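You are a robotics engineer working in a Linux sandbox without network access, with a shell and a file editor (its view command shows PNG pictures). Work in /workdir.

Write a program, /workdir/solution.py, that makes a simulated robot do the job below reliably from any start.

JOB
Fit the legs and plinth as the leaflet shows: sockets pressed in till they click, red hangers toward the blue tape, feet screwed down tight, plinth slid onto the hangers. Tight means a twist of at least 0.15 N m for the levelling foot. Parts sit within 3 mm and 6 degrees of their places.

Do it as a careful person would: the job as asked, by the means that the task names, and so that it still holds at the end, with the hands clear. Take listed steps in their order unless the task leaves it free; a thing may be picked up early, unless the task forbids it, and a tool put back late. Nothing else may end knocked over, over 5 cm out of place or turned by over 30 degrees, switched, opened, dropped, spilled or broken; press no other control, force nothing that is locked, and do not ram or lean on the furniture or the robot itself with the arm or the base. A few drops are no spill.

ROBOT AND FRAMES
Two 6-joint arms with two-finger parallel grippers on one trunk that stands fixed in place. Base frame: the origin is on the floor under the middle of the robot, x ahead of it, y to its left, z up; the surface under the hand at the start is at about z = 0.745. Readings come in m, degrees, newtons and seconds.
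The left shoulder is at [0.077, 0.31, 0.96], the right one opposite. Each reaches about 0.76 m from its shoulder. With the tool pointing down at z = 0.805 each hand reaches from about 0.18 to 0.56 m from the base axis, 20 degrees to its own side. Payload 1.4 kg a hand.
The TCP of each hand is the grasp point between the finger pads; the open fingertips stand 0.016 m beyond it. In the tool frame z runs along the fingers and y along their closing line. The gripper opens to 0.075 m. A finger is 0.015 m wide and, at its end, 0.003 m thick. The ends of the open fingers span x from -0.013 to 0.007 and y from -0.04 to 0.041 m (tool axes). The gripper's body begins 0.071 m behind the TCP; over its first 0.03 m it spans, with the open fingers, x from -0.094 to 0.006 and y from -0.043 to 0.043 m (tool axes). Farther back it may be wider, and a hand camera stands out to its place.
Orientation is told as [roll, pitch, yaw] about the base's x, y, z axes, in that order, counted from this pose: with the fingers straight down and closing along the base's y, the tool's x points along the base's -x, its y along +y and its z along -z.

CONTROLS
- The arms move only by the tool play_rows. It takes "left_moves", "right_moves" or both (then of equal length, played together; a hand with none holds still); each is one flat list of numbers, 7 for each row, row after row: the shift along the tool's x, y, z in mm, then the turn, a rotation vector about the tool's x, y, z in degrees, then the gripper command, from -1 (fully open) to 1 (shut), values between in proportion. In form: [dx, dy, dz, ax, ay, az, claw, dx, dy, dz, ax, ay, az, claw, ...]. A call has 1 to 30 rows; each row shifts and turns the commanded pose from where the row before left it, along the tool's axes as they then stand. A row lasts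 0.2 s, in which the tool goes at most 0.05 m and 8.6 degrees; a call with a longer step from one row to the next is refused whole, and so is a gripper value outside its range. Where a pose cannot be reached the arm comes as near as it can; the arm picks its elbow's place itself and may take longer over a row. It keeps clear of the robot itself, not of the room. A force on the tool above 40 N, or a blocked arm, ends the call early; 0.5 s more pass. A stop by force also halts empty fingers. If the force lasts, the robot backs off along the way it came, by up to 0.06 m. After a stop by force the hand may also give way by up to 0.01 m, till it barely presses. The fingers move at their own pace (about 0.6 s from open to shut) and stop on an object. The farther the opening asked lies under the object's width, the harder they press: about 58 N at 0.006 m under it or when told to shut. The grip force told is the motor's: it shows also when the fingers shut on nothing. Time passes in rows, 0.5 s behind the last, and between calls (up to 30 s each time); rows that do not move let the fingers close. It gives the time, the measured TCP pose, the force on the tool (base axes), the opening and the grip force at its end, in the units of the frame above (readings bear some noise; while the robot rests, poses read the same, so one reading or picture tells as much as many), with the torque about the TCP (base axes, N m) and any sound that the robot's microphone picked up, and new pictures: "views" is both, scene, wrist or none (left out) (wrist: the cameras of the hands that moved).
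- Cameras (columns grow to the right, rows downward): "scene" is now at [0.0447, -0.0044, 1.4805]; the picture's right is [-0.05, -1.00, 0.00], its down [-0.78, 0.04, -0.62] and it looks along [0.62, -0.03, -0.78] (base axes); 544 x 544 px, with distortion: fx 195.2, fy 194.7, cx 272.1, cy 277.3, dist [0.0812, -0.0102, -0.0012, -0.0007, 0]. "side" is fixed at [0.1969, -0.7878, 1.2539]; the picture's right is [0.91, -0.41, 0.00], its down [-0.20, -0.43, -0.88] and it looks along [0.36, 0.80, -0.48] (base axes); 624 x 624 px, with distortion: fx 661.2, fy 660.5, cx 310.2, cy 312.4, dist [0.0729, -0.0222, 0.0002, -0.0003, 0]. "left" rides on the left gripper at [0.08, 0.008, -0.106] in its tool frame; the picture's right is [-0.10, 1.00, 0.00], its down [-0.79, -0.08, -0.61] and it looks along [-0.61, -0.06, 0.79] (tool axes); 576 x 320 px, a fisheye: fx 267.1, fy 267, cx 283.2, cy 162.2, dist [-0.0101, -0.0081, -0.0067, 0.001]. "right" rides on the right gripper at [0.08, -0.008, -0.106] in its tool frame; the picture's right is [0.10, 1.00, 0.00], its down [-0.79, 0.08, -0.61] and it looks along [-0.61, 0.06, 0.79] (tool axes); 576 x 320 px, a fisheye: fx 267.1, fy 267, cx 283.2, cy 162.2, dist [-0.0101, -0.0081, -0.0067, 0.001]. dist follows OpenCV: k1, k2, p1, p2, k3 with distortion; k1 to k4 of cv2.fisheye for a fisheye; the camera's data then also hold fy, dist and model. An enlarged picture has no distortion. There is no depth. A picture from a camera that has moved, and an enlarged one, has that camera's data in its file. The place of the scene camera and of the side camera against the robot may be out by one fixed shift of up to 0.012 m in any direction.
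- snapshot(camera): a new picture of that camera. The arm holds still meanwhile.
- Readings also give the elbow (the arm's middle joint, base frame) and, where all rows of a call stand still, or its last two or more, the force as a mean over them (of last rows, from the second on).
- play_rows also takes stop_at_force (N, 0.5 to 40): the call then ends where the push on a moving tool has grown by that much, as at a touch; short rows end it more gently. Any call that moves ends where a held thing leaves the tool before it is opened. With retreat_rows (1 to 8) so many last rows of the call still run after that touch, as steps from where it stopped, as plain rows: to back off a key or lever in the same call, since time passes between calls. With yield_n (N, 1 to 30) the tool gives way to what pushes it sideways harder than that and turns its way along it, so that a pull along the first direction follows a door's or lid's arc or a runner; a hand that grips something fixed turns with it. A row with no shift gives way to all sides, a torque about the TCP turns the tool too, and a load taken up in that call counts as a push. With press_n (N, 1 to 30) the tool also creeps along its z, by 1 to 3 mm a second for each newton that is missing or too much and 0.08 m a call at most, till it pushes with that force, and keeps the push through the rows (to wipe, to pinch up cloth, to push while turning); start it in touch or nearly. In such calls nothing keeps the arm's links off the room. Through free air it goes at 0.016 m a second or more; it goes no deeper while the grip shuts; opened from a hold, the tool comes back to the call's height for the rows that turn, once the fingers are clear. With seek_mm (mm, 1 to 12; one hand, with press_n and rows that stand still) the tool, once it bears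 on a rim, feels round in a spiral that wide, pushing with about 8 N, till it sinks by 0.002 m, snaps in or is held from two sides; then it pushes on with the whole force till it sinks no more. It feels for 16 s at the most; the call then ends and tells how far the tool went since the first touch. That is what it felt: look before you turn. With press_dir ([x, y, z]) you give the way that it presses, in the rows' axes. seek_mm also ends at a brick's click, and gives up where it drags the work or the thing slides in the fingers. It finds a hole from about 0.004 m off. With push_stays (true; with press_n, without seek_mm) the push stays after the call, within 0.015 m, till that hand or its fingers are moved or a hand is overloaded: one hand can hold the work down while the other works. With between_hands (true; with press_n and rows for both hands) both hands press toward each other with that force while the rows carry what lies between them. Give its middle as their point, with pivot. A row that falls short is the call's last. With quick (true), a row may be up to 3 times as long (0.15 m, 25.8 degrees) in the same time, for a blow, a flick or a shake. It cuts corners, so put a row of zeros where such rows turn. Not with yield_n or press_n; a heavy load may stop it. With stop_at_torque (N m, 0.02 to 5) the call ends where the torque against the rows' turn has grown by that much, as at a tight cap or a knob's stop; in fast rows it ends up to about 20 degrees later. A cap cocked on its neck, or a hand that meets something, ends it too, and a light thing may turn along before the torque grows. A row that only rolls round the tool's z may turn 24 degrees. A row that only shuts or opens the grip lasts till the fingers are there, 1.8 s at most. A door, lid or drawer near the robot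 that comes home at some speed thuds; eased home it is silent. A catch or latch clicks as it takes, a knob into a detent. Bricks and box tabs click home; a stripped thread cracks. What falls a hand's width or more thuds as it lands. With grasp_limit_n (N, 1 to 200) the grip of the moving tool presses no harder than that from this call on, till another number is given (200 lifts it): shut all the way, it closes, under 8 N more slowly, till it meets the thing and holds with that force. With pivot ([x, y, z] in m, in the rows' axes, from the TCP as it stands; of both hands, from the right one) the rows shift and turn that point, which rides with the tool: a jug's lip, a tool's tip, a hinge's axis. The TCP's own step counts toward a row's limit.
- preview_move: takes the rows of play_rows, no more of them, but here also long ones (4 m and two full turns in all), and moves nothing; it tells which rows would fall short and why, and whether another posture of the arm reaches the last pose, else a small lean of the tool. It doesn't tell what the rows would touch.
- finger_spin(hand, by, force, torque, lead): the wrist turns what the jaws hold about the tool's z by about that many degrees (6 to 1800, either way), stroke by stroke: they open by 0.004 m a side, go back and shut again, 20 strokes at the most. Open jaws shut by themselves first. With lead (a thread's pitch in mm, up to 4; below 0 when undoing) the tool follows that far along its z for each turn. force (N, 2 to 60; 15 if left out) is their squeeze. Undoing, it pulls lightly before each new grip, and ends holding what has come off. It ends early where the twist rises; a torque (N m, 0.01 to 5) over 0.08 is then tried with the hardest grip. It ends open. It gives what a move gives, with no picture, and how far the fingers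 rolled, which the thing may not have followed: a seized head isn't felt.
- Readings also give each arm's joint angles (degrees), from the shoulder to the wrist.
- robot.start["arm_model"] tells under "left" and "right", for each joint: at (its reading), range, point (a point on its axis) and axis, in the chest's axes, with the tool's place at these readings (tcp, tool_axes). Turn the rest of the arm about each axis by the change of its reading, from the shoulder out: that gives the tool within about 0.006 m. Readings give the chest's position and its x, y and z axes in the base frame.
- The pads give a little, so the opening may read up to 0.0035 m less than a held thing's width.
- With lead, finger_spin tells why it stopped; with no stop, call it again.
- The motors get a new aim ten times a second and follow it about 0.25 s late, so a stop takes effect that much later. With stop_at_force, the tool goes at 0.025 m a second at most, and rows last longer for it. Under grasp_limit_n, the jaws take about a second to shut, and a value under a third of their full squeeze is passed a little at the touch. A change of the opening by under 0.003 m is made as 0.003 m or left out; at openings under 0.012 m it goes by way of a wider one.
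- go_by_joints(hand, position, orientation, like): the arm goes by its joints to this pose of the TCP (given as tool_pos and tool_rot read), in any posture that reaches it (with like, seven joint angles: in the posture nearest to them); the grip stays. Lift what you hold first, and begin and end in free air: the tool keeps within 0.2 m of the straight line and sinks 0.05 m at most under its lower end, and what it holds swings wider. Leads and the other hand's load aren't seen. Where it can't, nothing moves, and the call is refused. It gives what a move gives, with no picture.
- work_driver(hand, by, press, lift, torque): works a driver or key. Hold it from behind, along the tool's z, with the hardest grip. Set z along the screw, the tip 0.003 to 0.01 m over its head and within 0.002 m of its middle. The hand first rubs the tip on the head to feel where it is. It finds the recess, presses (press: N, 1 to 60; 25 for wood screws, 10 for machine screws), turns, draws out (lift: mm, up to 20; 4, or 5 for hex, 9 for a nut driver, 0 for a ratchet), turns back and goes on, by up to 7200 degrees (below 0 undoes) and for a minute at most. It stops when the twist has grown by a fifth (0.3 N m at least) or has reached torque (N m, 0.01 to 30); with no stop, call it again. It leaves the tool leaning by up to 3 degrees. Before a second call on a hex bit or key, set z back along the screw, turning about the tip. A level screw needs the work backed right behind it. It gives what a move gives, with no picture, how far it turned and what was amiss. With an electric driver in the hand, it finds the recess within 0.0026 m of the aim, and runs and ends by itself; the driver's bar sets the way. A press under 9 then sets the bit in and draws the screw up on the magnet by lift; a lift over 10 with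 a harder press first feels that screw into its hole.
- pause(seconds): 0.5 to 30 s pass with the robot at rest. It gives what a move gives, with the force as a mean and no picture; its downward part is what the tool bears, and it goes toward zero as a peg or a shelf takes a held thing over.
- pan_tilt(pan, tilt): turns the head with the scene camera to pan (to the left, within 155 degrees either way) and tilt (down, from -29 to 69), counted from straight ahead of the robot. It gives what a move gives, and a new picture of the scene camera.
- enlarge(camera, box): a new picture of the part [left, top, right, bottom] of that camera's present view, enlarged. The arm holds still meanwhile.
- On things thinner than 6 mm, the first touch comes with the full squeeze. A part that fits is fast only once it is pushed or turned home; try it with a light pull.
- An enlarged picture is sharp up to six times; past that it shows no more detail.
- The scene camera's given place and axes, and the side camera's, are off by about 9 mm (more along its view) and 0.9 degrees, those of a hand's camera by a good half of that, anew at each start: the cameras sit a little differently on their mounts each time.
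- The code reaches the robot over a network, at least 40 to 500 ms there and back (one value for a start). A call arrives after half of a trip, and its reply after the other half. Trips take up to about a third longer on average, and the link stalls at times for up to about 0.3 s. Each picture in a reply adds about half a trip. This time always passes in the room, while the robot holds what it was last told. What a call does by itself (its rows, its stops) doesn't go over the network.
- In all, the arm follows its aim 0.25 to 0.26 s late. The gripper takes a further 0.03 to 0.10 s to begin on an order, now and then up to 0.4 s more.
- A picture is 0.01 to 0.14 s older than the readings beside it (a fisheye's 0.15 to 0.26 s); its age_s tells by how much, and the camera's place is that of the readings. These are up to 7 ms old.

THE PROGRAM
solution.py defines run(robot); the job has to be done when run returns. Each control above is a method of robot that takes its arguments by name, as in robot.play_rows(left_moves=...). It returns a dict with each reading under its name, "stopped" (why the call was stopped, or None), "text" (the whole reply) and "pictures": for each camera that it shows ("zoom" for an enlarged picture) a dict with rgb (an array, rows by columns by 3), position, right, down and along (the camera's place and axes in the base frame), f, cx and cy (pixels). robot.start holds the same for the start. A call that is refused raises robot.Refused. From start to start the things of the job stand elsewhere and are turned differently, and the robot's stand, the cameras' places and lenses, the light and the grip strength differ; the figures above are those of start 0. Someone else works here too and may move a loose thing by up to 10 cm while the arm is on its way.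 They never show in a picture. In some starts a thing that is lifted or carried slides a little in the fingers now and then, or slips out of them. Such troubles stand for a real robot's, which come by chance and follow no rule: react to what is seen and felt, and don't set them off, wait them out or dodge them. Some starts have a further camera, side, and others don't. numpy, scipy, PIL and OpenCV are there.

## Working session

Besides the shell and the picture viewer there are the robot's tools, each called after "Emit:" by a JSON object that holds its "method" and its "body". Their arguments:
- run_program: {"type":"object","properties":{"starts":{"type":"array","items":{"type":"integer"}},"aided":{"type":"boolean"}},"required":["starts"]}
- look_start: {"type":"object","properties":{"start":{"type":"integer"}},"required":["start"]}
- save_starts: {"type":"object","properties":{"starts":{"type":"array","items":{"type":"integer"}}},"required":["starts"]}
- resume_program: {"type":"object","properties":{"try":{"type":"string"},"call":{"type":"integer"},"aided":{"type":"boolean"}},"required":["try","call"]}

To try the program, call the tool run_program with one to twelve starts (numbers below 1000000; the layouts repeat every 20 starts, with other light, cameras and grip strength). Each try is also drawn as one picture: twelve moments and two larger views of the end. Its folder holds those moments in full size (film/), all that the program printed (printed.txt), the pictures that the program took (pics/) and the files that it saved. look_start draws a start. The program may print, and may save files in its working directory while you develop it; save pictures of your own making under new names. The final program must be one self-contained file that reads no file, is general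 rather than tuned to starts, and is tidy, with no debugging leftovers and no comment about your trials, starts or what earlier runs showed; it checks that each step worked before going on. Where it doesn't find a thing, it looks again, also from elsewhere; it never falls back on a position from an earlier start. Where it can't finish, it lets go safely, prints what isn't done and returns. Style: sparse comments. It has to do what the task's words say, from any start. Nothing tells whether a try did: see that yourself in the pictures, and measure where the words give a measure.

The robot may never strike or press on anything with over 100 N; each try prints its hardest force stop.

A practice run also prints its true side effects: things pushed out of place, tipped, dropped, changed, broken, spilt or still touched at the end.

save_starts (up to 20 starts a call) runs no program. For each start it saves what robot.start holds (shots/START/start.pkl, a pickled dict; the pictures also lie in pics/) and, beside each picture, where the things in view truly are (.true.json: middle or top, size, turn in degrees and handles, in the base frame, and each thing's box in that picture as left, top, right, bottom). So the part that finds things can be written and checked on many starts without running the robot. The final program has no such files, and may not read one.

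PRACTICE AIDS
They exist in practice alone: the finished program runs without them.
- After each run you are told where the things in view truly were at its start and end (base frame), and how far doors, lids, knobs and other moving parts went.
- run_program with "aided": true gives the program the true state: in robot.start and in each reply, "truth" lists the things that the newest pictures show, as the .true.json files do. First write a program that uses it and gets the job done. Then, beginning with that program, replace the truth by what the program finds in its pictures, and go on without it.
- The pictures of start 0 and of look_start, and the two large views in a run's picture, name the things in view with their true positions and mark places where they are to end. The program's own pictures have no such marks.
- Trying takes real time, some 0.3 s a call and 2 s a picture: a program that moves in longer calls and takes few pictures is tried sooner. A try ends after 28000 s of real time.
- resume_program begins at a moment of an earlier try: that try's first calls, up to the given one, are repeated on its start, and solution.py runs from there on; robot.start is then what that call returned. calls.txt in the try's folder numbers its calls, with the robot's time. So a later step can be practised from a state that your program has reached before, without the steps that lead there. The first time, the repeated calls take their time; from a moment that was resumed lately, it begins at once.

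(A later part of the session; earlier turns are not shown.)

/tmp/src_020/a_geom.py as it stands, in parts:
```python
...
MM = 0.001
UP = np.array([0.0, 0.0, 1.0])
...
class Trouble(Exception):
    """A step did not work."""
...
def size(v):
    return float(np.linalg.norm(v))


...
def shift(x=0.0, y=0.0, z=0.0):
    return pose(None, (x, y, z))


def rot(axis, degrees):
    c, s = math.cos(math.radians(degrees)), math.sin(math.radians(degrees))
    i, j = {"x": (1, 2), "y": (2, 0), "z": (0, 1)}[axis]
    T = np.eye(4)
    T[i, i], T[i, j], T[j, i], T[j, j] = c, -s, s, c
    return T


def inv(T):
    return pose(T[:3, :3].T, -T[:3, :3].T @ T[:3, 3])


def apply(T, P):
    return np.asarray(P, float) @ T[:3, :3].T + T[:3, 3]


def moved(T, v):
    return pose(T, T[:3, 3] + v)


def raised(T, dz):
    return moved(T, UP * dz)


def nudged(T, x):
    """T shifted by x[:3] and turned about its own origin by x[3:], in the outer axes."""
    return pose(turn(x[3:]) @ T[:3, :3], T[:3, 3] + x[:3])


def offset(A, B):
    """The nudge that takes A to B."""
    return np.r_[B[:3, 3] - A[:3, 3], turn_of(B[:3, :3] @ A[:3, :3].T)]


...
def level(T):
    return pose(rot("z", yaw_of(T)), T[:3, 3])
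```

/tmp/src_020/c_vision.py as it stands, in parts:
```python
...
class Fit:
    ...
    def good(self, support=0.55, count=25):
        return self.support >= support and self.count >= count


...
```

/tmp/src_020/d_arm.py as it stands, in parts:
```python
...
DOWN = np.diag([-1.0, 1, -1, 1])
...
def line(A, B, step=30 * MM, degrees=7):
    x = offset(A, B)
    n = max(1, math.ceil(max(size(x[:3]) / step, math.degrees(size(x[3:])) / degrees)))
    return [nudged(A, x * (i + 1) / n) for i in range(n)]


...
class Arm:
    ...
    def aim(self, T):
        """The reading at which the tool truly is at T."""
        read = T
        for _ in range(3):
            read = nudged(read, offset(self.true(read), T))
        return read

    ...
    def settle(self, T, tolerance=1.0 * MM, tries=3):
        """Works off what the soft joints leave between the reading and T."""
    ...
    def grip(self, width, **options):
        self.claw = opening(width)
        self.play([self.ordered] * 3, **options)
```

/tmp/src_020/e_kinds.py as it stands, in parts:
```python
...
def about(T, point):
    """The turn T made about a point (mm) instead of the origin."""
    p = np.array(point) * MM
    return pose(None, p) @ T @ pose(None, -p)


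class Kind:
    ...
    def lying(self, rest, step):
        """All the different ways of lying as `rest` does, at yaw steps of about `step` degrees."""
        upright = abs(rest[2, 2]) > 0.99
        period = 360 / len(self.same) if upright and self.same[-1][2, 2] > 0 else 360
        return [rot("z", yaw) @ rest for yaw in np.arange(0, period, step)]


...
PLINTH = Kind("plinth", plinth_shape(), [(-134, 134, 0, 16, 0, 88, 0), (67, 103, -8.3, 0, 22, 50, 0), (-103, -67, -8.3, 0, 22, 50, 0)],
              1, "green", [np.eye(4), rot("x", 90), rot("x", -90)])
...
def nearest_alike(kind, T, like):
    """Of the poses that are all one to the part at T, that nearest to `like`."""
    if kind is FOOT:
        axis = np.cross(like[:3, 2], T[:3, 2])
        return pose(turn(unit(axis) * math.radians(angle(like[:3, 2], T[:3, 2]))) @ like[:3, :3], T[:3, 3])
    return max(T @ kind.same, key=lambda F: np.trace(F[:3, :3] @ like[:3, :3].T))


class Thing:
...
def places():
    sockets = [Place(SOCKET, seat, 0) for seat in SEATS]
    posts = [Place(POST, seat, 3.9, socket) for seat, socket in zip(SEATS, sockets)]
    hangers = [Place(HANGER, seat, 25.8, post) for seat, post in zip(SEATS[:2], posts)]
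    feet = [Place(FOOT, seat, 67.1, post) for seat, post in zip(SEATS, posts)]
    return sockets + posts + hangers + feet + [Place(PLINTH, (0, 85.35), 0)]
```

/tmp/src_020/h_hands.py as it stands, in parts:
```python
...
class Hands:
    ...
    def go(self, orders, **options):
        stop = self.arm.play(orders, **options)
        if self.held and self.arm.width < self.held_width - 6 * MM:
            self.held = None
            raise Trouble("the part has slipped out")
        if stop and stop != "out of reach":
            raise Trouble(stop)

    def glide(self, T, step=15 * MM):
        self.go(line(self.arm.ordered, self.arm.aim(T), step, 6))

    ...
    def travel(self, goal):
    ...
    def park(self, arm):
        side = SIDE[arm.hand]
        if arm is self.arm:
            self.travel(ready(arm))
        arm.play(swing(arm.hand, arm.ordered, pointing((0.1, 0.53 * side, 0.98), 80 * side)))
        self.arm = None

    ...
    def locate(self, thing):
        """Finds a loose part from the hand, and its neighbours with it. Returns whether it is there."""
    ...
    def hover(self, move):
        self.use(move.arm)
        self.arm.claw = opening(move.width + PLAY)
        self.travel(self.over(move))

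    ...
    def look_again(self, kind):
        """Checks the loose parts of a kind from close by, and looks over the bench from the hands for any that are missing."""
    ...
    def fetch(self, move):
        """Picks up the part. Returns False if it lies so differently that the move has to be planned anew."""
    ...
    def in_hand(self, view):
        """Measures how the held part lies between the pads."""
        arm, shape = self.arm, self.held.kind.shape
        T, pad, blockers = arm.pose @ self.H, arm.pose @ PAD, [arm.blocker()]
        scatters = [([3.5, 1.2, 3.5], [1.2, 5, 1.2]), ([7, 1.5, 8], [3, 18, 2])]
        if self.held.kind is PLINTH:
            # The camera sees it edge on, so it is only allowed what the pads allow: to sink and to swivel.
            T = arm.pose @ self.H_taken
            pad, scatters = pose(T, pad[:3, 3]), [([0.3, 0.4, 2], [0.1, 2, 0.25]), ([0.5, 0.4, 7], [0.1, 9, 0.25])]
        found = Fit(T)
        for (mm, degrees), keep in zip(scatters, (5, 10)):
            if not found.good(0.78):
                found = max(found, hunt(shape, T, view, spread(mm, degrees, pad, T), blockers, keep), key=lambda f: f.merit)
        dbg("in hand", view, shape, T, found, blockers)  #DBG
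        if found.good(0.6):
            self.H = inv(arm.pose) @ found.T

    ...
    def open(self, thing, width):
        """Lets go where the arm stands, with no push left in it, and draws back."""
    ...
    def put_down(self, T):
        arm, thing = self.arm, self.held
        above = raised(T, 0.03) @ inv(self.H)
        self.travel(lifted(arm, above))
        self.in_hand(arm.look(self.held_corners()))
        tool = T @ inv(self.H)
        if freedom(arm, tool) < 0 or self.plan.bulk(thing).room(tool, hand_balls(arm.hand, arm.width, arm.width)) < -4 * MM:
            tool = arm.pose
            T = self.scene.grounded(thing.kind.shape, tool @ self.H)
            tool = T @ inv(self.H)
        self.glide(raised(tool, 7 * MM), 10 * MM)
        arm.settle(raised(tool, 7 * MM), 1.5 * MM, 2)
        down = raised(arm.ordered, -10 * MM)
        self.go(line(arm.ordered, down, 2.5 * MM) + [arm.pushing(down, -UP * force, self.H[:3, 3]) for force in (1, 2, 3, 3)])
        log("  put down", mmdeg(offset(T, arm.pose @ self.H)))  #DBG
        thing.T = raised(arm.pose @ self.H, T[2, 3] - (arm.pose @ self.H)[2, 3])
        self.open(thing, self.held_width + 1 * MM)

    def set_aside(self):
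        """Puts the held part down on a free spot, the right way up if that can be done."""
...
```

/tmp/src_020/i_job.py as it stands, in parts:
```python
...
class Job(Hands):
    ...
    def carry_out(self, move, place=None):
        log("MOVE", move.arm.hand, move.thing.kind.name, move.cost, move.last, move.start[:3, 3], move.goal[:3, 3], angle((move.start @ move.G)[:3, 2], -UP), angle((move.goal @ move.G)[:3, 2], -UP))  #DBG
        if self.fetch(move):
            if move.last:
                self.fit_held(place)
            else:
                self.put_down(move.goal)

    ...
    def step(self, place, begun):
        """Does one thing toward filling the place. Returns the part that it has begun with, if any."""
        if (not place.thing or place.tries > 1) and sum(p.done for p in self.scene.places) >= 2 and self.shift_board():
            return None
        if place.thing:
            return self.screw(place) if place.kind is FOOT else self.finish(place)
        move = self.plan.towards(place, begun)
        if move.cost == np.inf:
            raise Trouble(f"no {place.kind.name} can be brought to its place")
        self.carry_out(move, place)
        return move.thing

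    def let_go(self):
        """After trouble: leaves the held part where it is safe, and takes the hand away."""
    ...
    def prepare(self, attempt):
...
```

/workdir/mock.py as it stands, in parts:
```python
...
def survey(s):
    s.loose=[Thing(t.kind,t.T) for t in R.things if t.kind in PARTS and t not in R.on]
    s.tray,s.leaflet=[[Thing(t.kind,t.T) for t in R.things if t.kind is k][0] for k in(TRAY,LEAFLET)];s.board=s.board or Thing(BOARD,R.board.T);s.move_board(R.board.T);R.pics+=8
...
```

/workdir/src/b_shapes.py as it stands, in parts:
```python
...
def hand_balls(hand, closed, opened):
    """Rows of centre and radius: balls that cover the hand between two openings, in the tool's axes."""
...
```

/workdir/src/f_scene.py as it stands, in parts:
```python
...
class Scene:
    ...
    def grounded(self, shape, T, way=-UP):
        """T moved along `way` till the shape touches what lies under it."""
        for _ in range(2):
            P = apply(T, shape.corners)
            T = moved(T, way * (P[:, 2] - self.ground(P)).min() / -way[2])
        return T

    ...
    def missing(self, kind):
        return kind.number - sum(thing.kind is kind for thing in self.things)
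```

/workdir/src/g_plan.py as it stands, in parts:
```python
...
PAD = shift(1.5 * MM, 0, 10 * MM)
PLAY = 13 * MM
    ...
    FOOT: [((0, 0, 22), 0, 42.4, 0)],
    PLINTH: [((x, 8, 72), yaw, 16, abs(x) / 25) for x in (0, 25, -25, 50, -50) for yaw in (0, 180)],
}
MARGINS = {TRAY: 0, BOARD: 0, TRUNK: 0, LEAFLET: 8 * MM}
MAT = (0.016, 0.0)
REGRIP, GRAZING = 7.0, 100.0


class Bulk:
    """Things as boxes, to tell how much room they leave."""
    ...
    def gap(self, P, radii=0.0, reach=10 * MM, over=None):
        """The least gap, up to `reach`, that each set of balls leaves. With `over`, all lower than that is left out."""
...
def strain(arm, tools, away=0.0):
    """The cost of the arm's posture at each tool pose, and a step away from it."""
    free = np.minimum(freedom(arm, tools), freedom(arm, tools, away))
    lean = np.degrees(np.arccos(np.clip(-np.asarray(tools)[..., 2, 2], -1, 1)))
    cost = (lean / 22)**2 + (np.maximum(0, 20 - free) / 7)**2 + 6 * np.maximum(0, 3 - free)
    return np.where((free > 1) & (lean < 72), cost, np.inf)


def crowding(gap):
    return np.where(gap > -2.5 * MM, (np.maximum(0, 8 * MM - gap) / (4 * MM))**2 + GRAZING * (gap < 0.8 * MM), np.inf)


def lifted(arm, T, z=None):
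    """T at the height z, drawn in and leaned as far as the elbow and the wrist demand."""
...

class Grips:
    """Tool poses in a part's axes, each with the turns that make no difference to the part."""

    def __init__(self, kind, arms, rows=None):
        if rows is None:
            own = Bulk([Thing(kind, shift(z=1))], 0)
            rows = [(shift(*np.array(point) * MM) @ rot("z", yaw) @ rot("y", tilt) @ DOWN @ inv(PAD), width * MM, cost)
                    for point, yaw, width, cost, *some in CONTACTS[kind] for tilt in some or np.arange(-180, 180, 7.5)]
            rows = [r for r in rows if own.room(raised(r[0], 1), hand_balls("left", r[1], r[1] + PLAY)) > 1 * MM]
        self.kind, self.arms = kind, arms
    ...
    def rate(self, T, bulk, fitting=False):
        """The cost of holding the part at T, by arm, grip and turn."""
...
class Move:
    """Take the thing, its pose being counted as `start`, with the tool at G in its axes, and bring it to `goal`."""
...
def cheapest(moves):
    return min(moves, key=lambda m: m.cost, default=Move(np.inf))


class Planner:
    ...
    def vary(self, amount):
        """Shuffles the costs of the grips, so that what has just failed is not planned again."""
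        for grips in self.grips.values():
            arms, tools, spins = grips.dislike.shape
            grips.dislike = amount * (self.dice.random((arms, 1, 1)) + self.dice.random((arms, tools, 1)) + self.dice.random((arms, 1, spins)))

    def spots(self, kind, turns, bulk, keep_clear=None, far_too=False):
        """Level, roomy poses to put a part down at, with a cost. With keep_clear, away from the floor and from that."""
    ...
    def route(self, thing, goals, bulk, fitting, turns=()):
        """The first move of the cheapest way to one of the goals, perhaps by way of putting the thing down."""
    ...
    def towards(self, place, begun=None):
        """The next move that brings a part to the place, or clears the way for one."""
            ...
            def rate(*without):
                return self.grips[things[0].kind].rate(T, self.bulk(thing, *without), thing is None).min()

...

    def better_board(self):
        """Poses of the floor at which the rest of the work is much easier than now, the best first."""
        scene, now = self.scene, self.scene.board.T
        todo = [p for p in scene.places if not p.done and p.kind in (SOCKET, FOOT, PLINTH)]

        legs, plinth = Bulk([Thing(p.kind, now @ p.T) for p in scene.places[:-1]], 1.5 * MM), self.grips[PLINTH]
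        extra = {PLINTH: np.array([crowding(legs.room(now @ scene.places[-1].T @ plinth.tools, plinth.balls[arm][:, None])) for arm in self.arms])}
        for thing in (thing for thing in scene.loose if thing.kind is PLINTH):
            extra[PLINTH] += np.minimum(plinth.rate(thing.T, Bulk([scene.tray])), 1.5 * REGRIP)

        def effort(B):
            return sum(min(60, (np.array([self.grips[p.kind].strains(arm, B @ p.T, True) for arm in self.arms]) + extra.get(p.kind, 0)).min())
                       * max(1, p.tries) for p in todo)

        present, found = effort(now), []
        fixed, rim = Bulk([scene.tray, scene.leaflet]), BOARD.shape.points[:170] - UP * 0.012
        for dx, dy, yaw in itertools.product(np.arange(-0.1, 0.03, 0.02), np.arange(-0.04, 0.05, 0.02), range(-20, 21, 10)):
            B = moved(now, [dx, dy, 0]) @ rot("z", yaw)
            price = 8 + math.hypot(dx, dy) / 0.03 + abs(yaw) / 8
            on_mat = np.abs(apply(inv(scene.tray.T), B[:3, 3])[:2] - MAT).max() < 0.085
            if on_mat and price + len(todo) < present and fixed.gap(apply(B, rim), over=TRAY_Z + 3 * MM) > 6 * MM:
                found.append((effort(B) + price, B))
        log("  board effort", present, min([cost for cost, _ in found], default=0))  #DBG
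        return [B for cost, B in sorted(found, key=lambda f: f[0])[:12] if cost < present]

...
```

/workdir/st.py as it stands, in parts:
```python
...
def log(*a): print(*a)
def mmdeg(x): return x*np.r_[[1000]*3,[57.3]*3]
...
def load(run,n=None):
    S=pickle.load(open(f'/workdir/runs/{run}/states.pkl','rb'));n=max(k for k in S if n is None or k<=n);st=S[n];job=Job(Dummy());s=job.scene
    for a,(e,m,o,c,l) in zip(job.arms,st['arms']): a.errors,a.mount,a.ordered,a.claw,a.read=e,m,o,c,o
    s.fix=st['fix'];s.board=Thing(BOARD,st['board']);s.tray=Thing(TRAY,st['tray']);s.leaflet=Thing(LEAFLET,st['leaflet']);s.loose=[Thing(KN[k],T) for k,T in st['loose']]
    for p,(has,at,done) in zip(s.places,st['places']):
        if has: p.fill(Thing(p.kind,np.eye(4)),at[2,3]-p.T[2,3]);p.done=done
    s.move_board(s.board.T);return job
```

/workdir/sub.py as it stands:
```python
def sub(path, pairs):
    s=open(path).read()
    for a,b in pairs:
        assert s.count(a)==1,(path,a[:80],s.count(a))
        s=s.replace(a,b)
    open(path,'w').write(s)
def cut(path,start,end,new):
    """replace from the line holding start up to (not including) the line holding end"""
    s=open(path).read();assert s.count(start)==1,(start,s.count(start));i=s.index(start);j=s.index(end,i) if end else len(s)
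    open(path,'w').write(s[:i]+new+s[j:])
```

```bash
cd /workdir; python3 - <<'E'
from sub import *
sub('src/g_plan.py',[('''for x in (0, 25, -25, 50, -50) for yaw in (0, 180)],
''','''for x in (0, 25, -25, 50, -50) for yaw in (0, 180)]
    + [((x, -9.3, 42), 90 * side, 35.5, 16, *(-side * np.arange(37.5, 53, 2.5))) for x in (85, -85) for side in (1, -1)],
'''),
('''class Grips:
''','''def tipped(degrees):
    """The plinth that lies on its clips, raised by its upper edge: it rocks on the clips, then on its lower edge."""
    return about(rot("x", -min(degrees, 20.4)), (0, -8.3, 22.3)) @ rot("x", -max(0, degrees - 20.4))


def scooping(G):
    """Tool poses, in the lying plinth's axes, that bring a fingertip under its edge and lift it to where the fingers shut at G."""
    shut, edge = tipped(SCOOP_TILT) @ G, np.array([0, 0, 0.088])
    pad = apply(tipped(SCOOP_TILT), edge + [0, (0.016 - SCOOP_WIDTH) / 2, 0])
    lifting = [moved(shut, apply(tipped(degrees), edge) - pad) for degrees in range(0, SCOOP_TILT - 10, 4)]
    return [moved(lifting[0], [0, 0, 0.018])] + lifting + [shut]


class Grips:
'''),
('REGRIP, GRAZING = 7.0, 100.0\n','REGRIP, GRAZING = 7.0, 100.0\nSCOOP_TILT, SCOOP_WIDTH = 35, 42 * MM\n'),
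('''    def better_board(self):
''','''    def scoop(self, plinth):
        """The best grip by which to raise the plinth off its clips."""
        bulk, moves = self.bulk(plinth), []
        for arm, x, yaw, tilt in itertools.product(self.arms, range(-60, 61, 20), (0, 180), (0, -10, 10, -20, 20)):
            G = shift(x * MM, 8 * MM, 85 * MM) @ rot("z", yaw) @ rot("y", tilt) @ DOWN @ inv(PAD)
            tools = shift(z=9 * MM) @ plinth.T @ np.array(scooping(G) + [tipped(degrees) @ G for degrees in (50, 70, 90)])
            cost = strain(arm, tools, UP * 0.02) + crowding(bulk.room(tools, hand_balls(arm.hand, 0.016, SCOOP_WIDTH)))
            moves.append(Move(cost.max() + abs(x) / 20 + abs(tilt) / 3 + self.dice.random(), arm, plinth, plinth.T, G, 0.016))
        return cheapest(moves)

    def better_board(self):
''')])
sub('src/h_hands.py',[('''        if self.held.kind is PLINTH:
            # The camera''','''        if self.held.kind is PLINTH and self.held_width < 25 * MM:
            # The camera'''),
('''        self.open(thing, self.held_width + 1 * MM)

    def set_aside''','''        widths = self.held_width + np.array([1, 10, 20]) * MM
        room = [self.plan.bulk(thing).room(raised(arm.pose, 5 * MM), hand_balls(arm.hand, w, w + PLAY)) for w in widths[1:]]
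        self.open(thing, widths[np.cumprod(np.greater(room, 4 * MM)).sum()])

    def stand_up(self, plinth):
        """Raises the plinth that has fallen on its clips, in which state it is too wide for the fingers."""
        move = self.plan.scoop(plinth)
        if move.cost == np.inf:
            raise Trouble("the fallen plinth cannot be reached")
        arm, tools = move.arm, scooping(move.G)
        log("SCOOP", arm.hand, move.cost, move.G[:3, 3], plinth.middle, plinth.T[:3, 2])  #DBG
        self.hover(Move(0, arm, plinth, G=tools[0], width=SCOOP_WIDTH - PLAY))
        if not self.locate(plinth):
            raise Trouble("the plinth is not where it was")
        if size(offset(move.start @ move.G, plinth.T @ move.G)[:3]) > 12 * MM or plinth.T[2, 1] < 0.9:
            return
        T = plinth.T
        self.glide(raised(T @ tools[0], 6 * MM), 8 * MM)
        arm.settle(raised(T @ tools[0], 6 * MM), 1.5 * MM, 2)
        low = nudged(raised(arm.ordered, -12 * MM), np.r_[-T[:3, 2] * 0.021, 0, 0, 0])
        self.go(line(arm.ordered, raised(arm.ordered, -12 * MM), 2 * MM) + line(raised(arm.ordered, -12 * MM), low, 2 * MM))
        log("  under", mmdeg(offset(T @ tools[1], arm.pose)))  #DBG
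        self.go([arm.aim(moved(T @ tool, -T[:3, 2] * 3 * MM)) for tool in tools[1:] for _ in range(2)])
        arm.grip(0, grasp_limit_n=200)
        log("  scooped", mmdeg(offset(T @ tools[-1], arm.pose)), arm.width / MM)  #DBG
        if not -5 * MM < arm.width - move.width < 4 * MM:
            raise Trouble("the plinth is not in the fingers")
        self.held, self.held_width = plinth, arm.width
        self.H = self.H_taken = inv(move.G)
        self.go([arm.aim(T @ tipped(degrees) @ move.G) for degrees in np.linspace(SCOOP_TILT, 90, 20)])
        self.set_aside()

    def set_aside''')])
sub('src/i_job.py',[('''        move = self.plan.towards(place, begun)
''','''        for thing in self.scene.loose:
            if thing.kind is place.kind is PLINTH and thing.T[2, 1] > 0.9:
                return self.stand_up(thing)
        move = self.plan.towards(place, begun)
''')])
E
cat > /tmp/t6.py <<'E'
exec(open('/workdir/st.py').read())
dice=np.random.default_rng(1)
for run in sys.argv[1:]:
  for side in (1,-1):
    out=[]
    for trial in range(10):
      job=load(run);s=job.scene;place=s.places[-1];t=[t for t in s.loose if t.kind is PLINTH][0]
      # fallen over from where it stands, or from a spot on the way
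      if trial<2: U=level(t.T)@rot('z',180*trial)
      else:
        sp=job.plan.spots(PLINTH,PLINTH.lying(np.eye(4),30),job.plan.bulk(t));U=sp[dice.integers(len(sp))][0]
      T=s.grounded(PLINTH.shape,U@shift(y=0 if side>0 else .016)@rot('x',90*side)@shift(y=0 if side>0 else -.016));t.T=T
      if job.plan.bulk(t).gap(apply(T,PLINTH.shape.points),over=.757)<-.002: out.append('-');continue
      if side>0: m=job.plan.scoop(t);out.append(f'{m.arm.hand[0]}{m.cost:.0f}');continue
      seq=''
      for i in range(4):
        m=job.plan.towards(place,t)
        if m.cost==np.inf: seq+='X';break
        seq+=f'{m.arm.hand[0]}{m.cost:.0f}';m.thing.T=m.goal
        if m.last: break
      out.append(seq)
    print(run,'clips down' if side>0 else 'clips up',out,flush=True)
E
(python3 /tmp/t6.py 020_start120 020_start123 020_start106 > /tmp/o1 2>&1 & python3 /tmp/t6.py 020_start111 020_start112 020_start116 > /tmp/o2 2>&1; wait); cat /tmp/o1 /tmp/o2
```

```text
020_start120 clips down ['-', '-', 'linf', 'linf', '-', 'r16', 'l9', '-', 'linf', 'r16']
020_start120 clips up ['r59r7', 'r55r7', 'r55r7', 'X', 'X', 'r56r7', '-', '-', '-', 'r56r7']
020_start123 clips down ['-', '-', 'linf', '-', 'linf', 'linf', 'linf', '-', 'linf', '-']
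020_start123 clips up ['r50r1', 'r48r1', 'X', '-', 'l49l1', 'r48r1', '-', '-', '-', 'l49l1']
020_start106 clips down ['-', 'r11', 'l13', 'r10', 'linf', 'linf', '-', '-', 'r10', 'l110']
020_start106 clips up ['r52r4', 'l49l1', 'l49l1', 'l47l0', 'X', '-', 'l47l0', 'l47l0', 'l49l1', 'X']
020_start111 clips down ['-', 'r15', 'linf', '-', '-', '-', 'l7', '-', 'linf', '-']
020_start111 clips up ['r51r4', 'r52r4', 'r51r4', 'X', 'X', 'r52r4', 'l67l19', 'X', 'l67l19', 'r52r4']
020_start112 clips down ['-', 'linf', '-', 'linf', 'linf', 'linf', '-', '-', '-', 'linf']
020_start112 clips up ['l52l3', 'X', 'X', 'X', 'r60r9', '-', 'X', 'X', 'X', 'r60r9']
020_start116 clips down ['-', 'r14', 'l7', '-', 'linf', '-', 'linf', 'l8', '-', 'linf']
020_start116 clips up ['r50r3', 'r51r3', 'l55l4', '-', 'r50r3', 'l51l4', '-', '-', 'r50r3', 'X']
```

```bash
cd /workdir; python3 - <<'E'
from sub import *
sub('src/g_plan.py',[('''    + [((x, -9.3, 42), 90 * side, 35.5, 16, *(-side * np.arange(37.5, 53, 2.5))) for x in (85, -85) for side in (1, -1)],
''','''    + [((x, -1.2 - 6 * math.sin(a) - 5.5 * abs(math.cos(a)), 42), 90 * side, 35.5, 16, -side * math.degrees(a))
       for x in (85, -85) for side in (1, -1) for a in np.radians([37.5, 41, 45, 49, 52.5, 60, 75, 90, 105, 120])],
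''')])
E
cat > exp/e15.py <<'E'


LIMIT=1250
def _truth(tag,word='short'):
    r=CUR['r'].snapshot(camera='scene');t=[t for t in r.get('truth',[]) if word in t['name']]
    log('   TRUTH',tag,[(np.round(np.array(x['centre'])*1000),x['tilt'],x['yaw']) for x in t]);return t
def _to_spot(job,t,dice,goals=None,most=30):
    b=job.plan.bulk(t);goals=goals or job.plan.spots(PLINTH,PLINTH.lying(np.eye(4),30),b)
    for k in dice.permutation(len(goals)):
        job.plan.vary(4);m=job.plan.route(t,[goals[k]],b,False);m.last=False
        if m.cost<most: return m
def _recover(job):
    s=job.scene
    for _ in range(6):
        job.plan.vary(0);t=[t for t in s.loose if t.kind is PLINTH]
        if not t: log('NOT FOUND');job.look_again(PLINTH);continue
        t=t[0]
        if t.T[2,2]>.95: return True
        try:
            if t.T[2,1]>.9: job.stand_up(t)
            else:
                b=job.plan.bulk(t);m=job.plan.route(t,job.plan.spots(PLINTH,PLINTH.lying(np.eye(4),30),b),b,False,[T for r in PLINTH.rests for T in PLINTH.lying(r,30)]);m.last=False
                if m.cost==np.inf: log('NO ROUTE');return False
                job.carry_out(m)
            _truth('after')
        except Trouble as e: log('TROUBLE',e);_truth('trouble');job.let_go();job.survey()
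        else:
            if t.T[2,2]>.95: job.survey()
    return False
_plain=Job.work
def _work15(job):
    dice=np.random.default_rng(int(CUR['r'].start['left_tool_pos'][0]*1e4));s=job.scene
    if any('post' in t['name'] and t['centre'][0]>.74 for t in CUR['r'].start['truth']): return _plain(job)
    job.prepare(0)
    t=s.loose[dice.integers(len(s.loose))];s.loose.remove(t);log('HIDE',t.kind.name,t.T[:3,3])
    hide=Thing(t.kind,t.T);_bulk=Planner.bulk
    def bulk(p,*w):
        b=_bulk(p,*w);b.boxes+=Bulk([hide]).boxes;return b
    Planner.bulk=bulk;_loc=job.locate;_kept=[u for u in s.loose if u.kind is t.kind];_lo=job.look_out
    job.look_out=lambda u,arms:u not in _kept and _lo(u,arms)
    try: job.look_again(t.kind)
    except Exception: log('TROUBLE',traceback.format_exc())
    Planner.bulk=_bulk;job.look_out=_lo
    log('REFOUND',s.missing(t.kind),[(u.kind.name,mmdeg(offset(t.T,nearest_alike(t.kind,u.T,t.T)))) for u in s.loose[-1:] if u.kind is t.kind]);job.survey()
    side=dice.choice([1,-1])
    for i in range(30):
        t=[t for t in s.loose if t.kind is PLINTH][0]
        if i%3<2:
            m=_to_spot(job,t,dice)
            if not m: log('NO SPOT');break
            try: job.carry_out(m)
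            except Trouble as e: log('TROUBLE',e);_truth('trouble');job.let_go();job.survey();_recover(job);continue
            _truth('released')
            if i%3: job.park(job.arm);_truth('parked')
            continue
        side=-side;b=job.plan.bulk(t);good=[];keep=t.T;job.plan.vary(0)
        for U,c in job.plan.spots(PLINTH,PLINTH.lying(np.eye(4),30),b):
            t.T=T=s.grounded(PLINTH.shape,U@shift(y=0 if side>0 else .016)@rot('x',90*side)@shift(y=0 if side>0 else -.016))
            if b.gap(apply(T,PLINTH.shape.points),over=.757)>.002 and (job.plan.scoop(t).cost<40 if side>0 else job.plan.grips[PLINTH].rate(T,b).min()<40): good.append((U,c))
        t.T=keep;m=good and _to_spot(job,t,dice,good)
        if not m: log('NO DROP SPOT',side,len(good));continue
        if not job.fetch(m): continue
        U=raised(m.goal,.015)@rot('x',17*side);job.travel(lifted(job.arm,raised(U,.02)@inv(job.H)));job.glide(U@inv(job.H));job.held=None;job.arm.grip(.075)
        job.glide(raised(job.arm.pose,.06));log('DROPPED',side);job.survey();_truth('dropped')
        if not _recover(job): log('FAILED');break
Job.work=_work15
E
(python3 /tmp/t6.py 020_start120 020_start112 > /tmp/o1 2>&1 & python3 mock.py 1 7 12 > /tmp/o2 2>&1; wait); cat /tmp/o1 /tmp/o2 | cut -c1-300; ./build.sh exp/dev.py exp/e15.py; python3 -c "
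import pickle;s=pickle.load(open('shots/1/start.pkl','rb'));print(s.keys())"; python3 -c "
import pickle;r=pickle.load(open('runs/021_start141/rec.pkl','rb'));print([(t['name'],t['centre']) for t in r[0]['truth']][:30])"
```

```text
020_start120 clips down ['-', '-', 'linf', 'linf', '-', 'r16', 'l9', '-', 'linf', 'r16']
020_start120 clips up ['r57r7', 'r55r7', 'r55r7', 'r94r55r7', 'r98r56r7', 'r56r7', '-', '-', '-', 'r56r7']
020_start112 clips down ['-', 'linf', '-', 'linf', 'linf', 'linf', '-', '-', '-', 'linf']
020_start112 clips up ['l52l3', 'r96r57r9', 'l94l51l3', 'l91l50l2', 'r58r9', '-', 'l60r9', 'l91l50l2', 'l60r9', 'r58r9']
1 41s sim 1494 calls 915 pics 257 done 15: Lso1 Lso~10 Rso1 Rha~1 DRAG right [-80.  20.   0.   0.   0. -20.] Lso~8 Rso1 Lso9 Lpo8 Lpo~8 Rpo0 Lpo5 Lpo~39 Lpo~18 Rpo0 Rha~21 Lha12 Rha3 Rfo18 Rfo2 Rfo6 Rfo1 Rpl12
7 36s sim 1375 calls 833 pics 233 done 15: Lso1 Lso1 Lso1 Lso~8 Lso1 Lpo1 Lpo0 Lpo0 Lpo~34 Lpo0 Rha~12 Lha3 Lha10 Rfo5 Lfo8 Rfo1 Rfo~28 Lfo12 Rpl~13 Lpl6
12 36s sim 1451 calls 865 pics 245 done 15: Lso1 Lso0 Lpo~0 Rpo~0 DRAG right [-80.  40.   0.   0.   0. -10.] Lso2 Lso1 Lpo0 Rpo0 Lpo0 Lpo0 Rha~10 Lha2 Rha~11 Rha3 Rfo~15 Lfo1 Rfo2 Rfo9 Rfo2 Rpl~22 Rpl12
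dict_keys(['stopped', 'text', 'clock', 'left_tool_pos', 'left_tool_rot', 'left_ft_force', 'left_ft_torque', 'left_width', 'left_grip_force', 'left_joint angles', 'left_elbow', 'right_tool_pos', 'right_tool_rot', 'right_ft_force', 'right_ft_torque', 'right_width', 'right_grip_force', 'right_joint angles', 'right_elbow', 'chest position', 'chest axes', 'head pan, tilt', 'pictures', 'arm_model'])
[('upturned unit floor', [0.565, -0.04, 0.765]), ('square leg post', [0.604, 0.152, 0.793]), ('square leg post', [0.409, 0.194, 0.793]), ('square leg post', [0.397, 0.306, 0.793]), ('square leg post', [0.766, 0.306, 0.758]), ('plinth hanger', [0.4, -0.037, 0.762]), ('plinth hanger', [0.502, -0.317, 0.762]), ('short plinth', [0.55, -0.421, 0.798]), ('knock in leg socket', [0.648, 0.328, 0.772]), ('knock in leg socket', [0.519, 0.39, 0.768]), ('knock in leg socket', [0.468, 0.27, 0.772]), ('knock in leg socket', [0.513, 0.17, 0.773]), ('levelling foot', [0.415, -0.233, 0.768]), ('levelling foot', [0.686, -0.348, 0.768]), ('levelling foot', [0.568, -0.277, 0.769]), ('levelling foot', [0.577, -0.366, 0.768])]
```

```bash
cd /workdir
cp -r src /tmp/src_022
```

```text
(no output)
```

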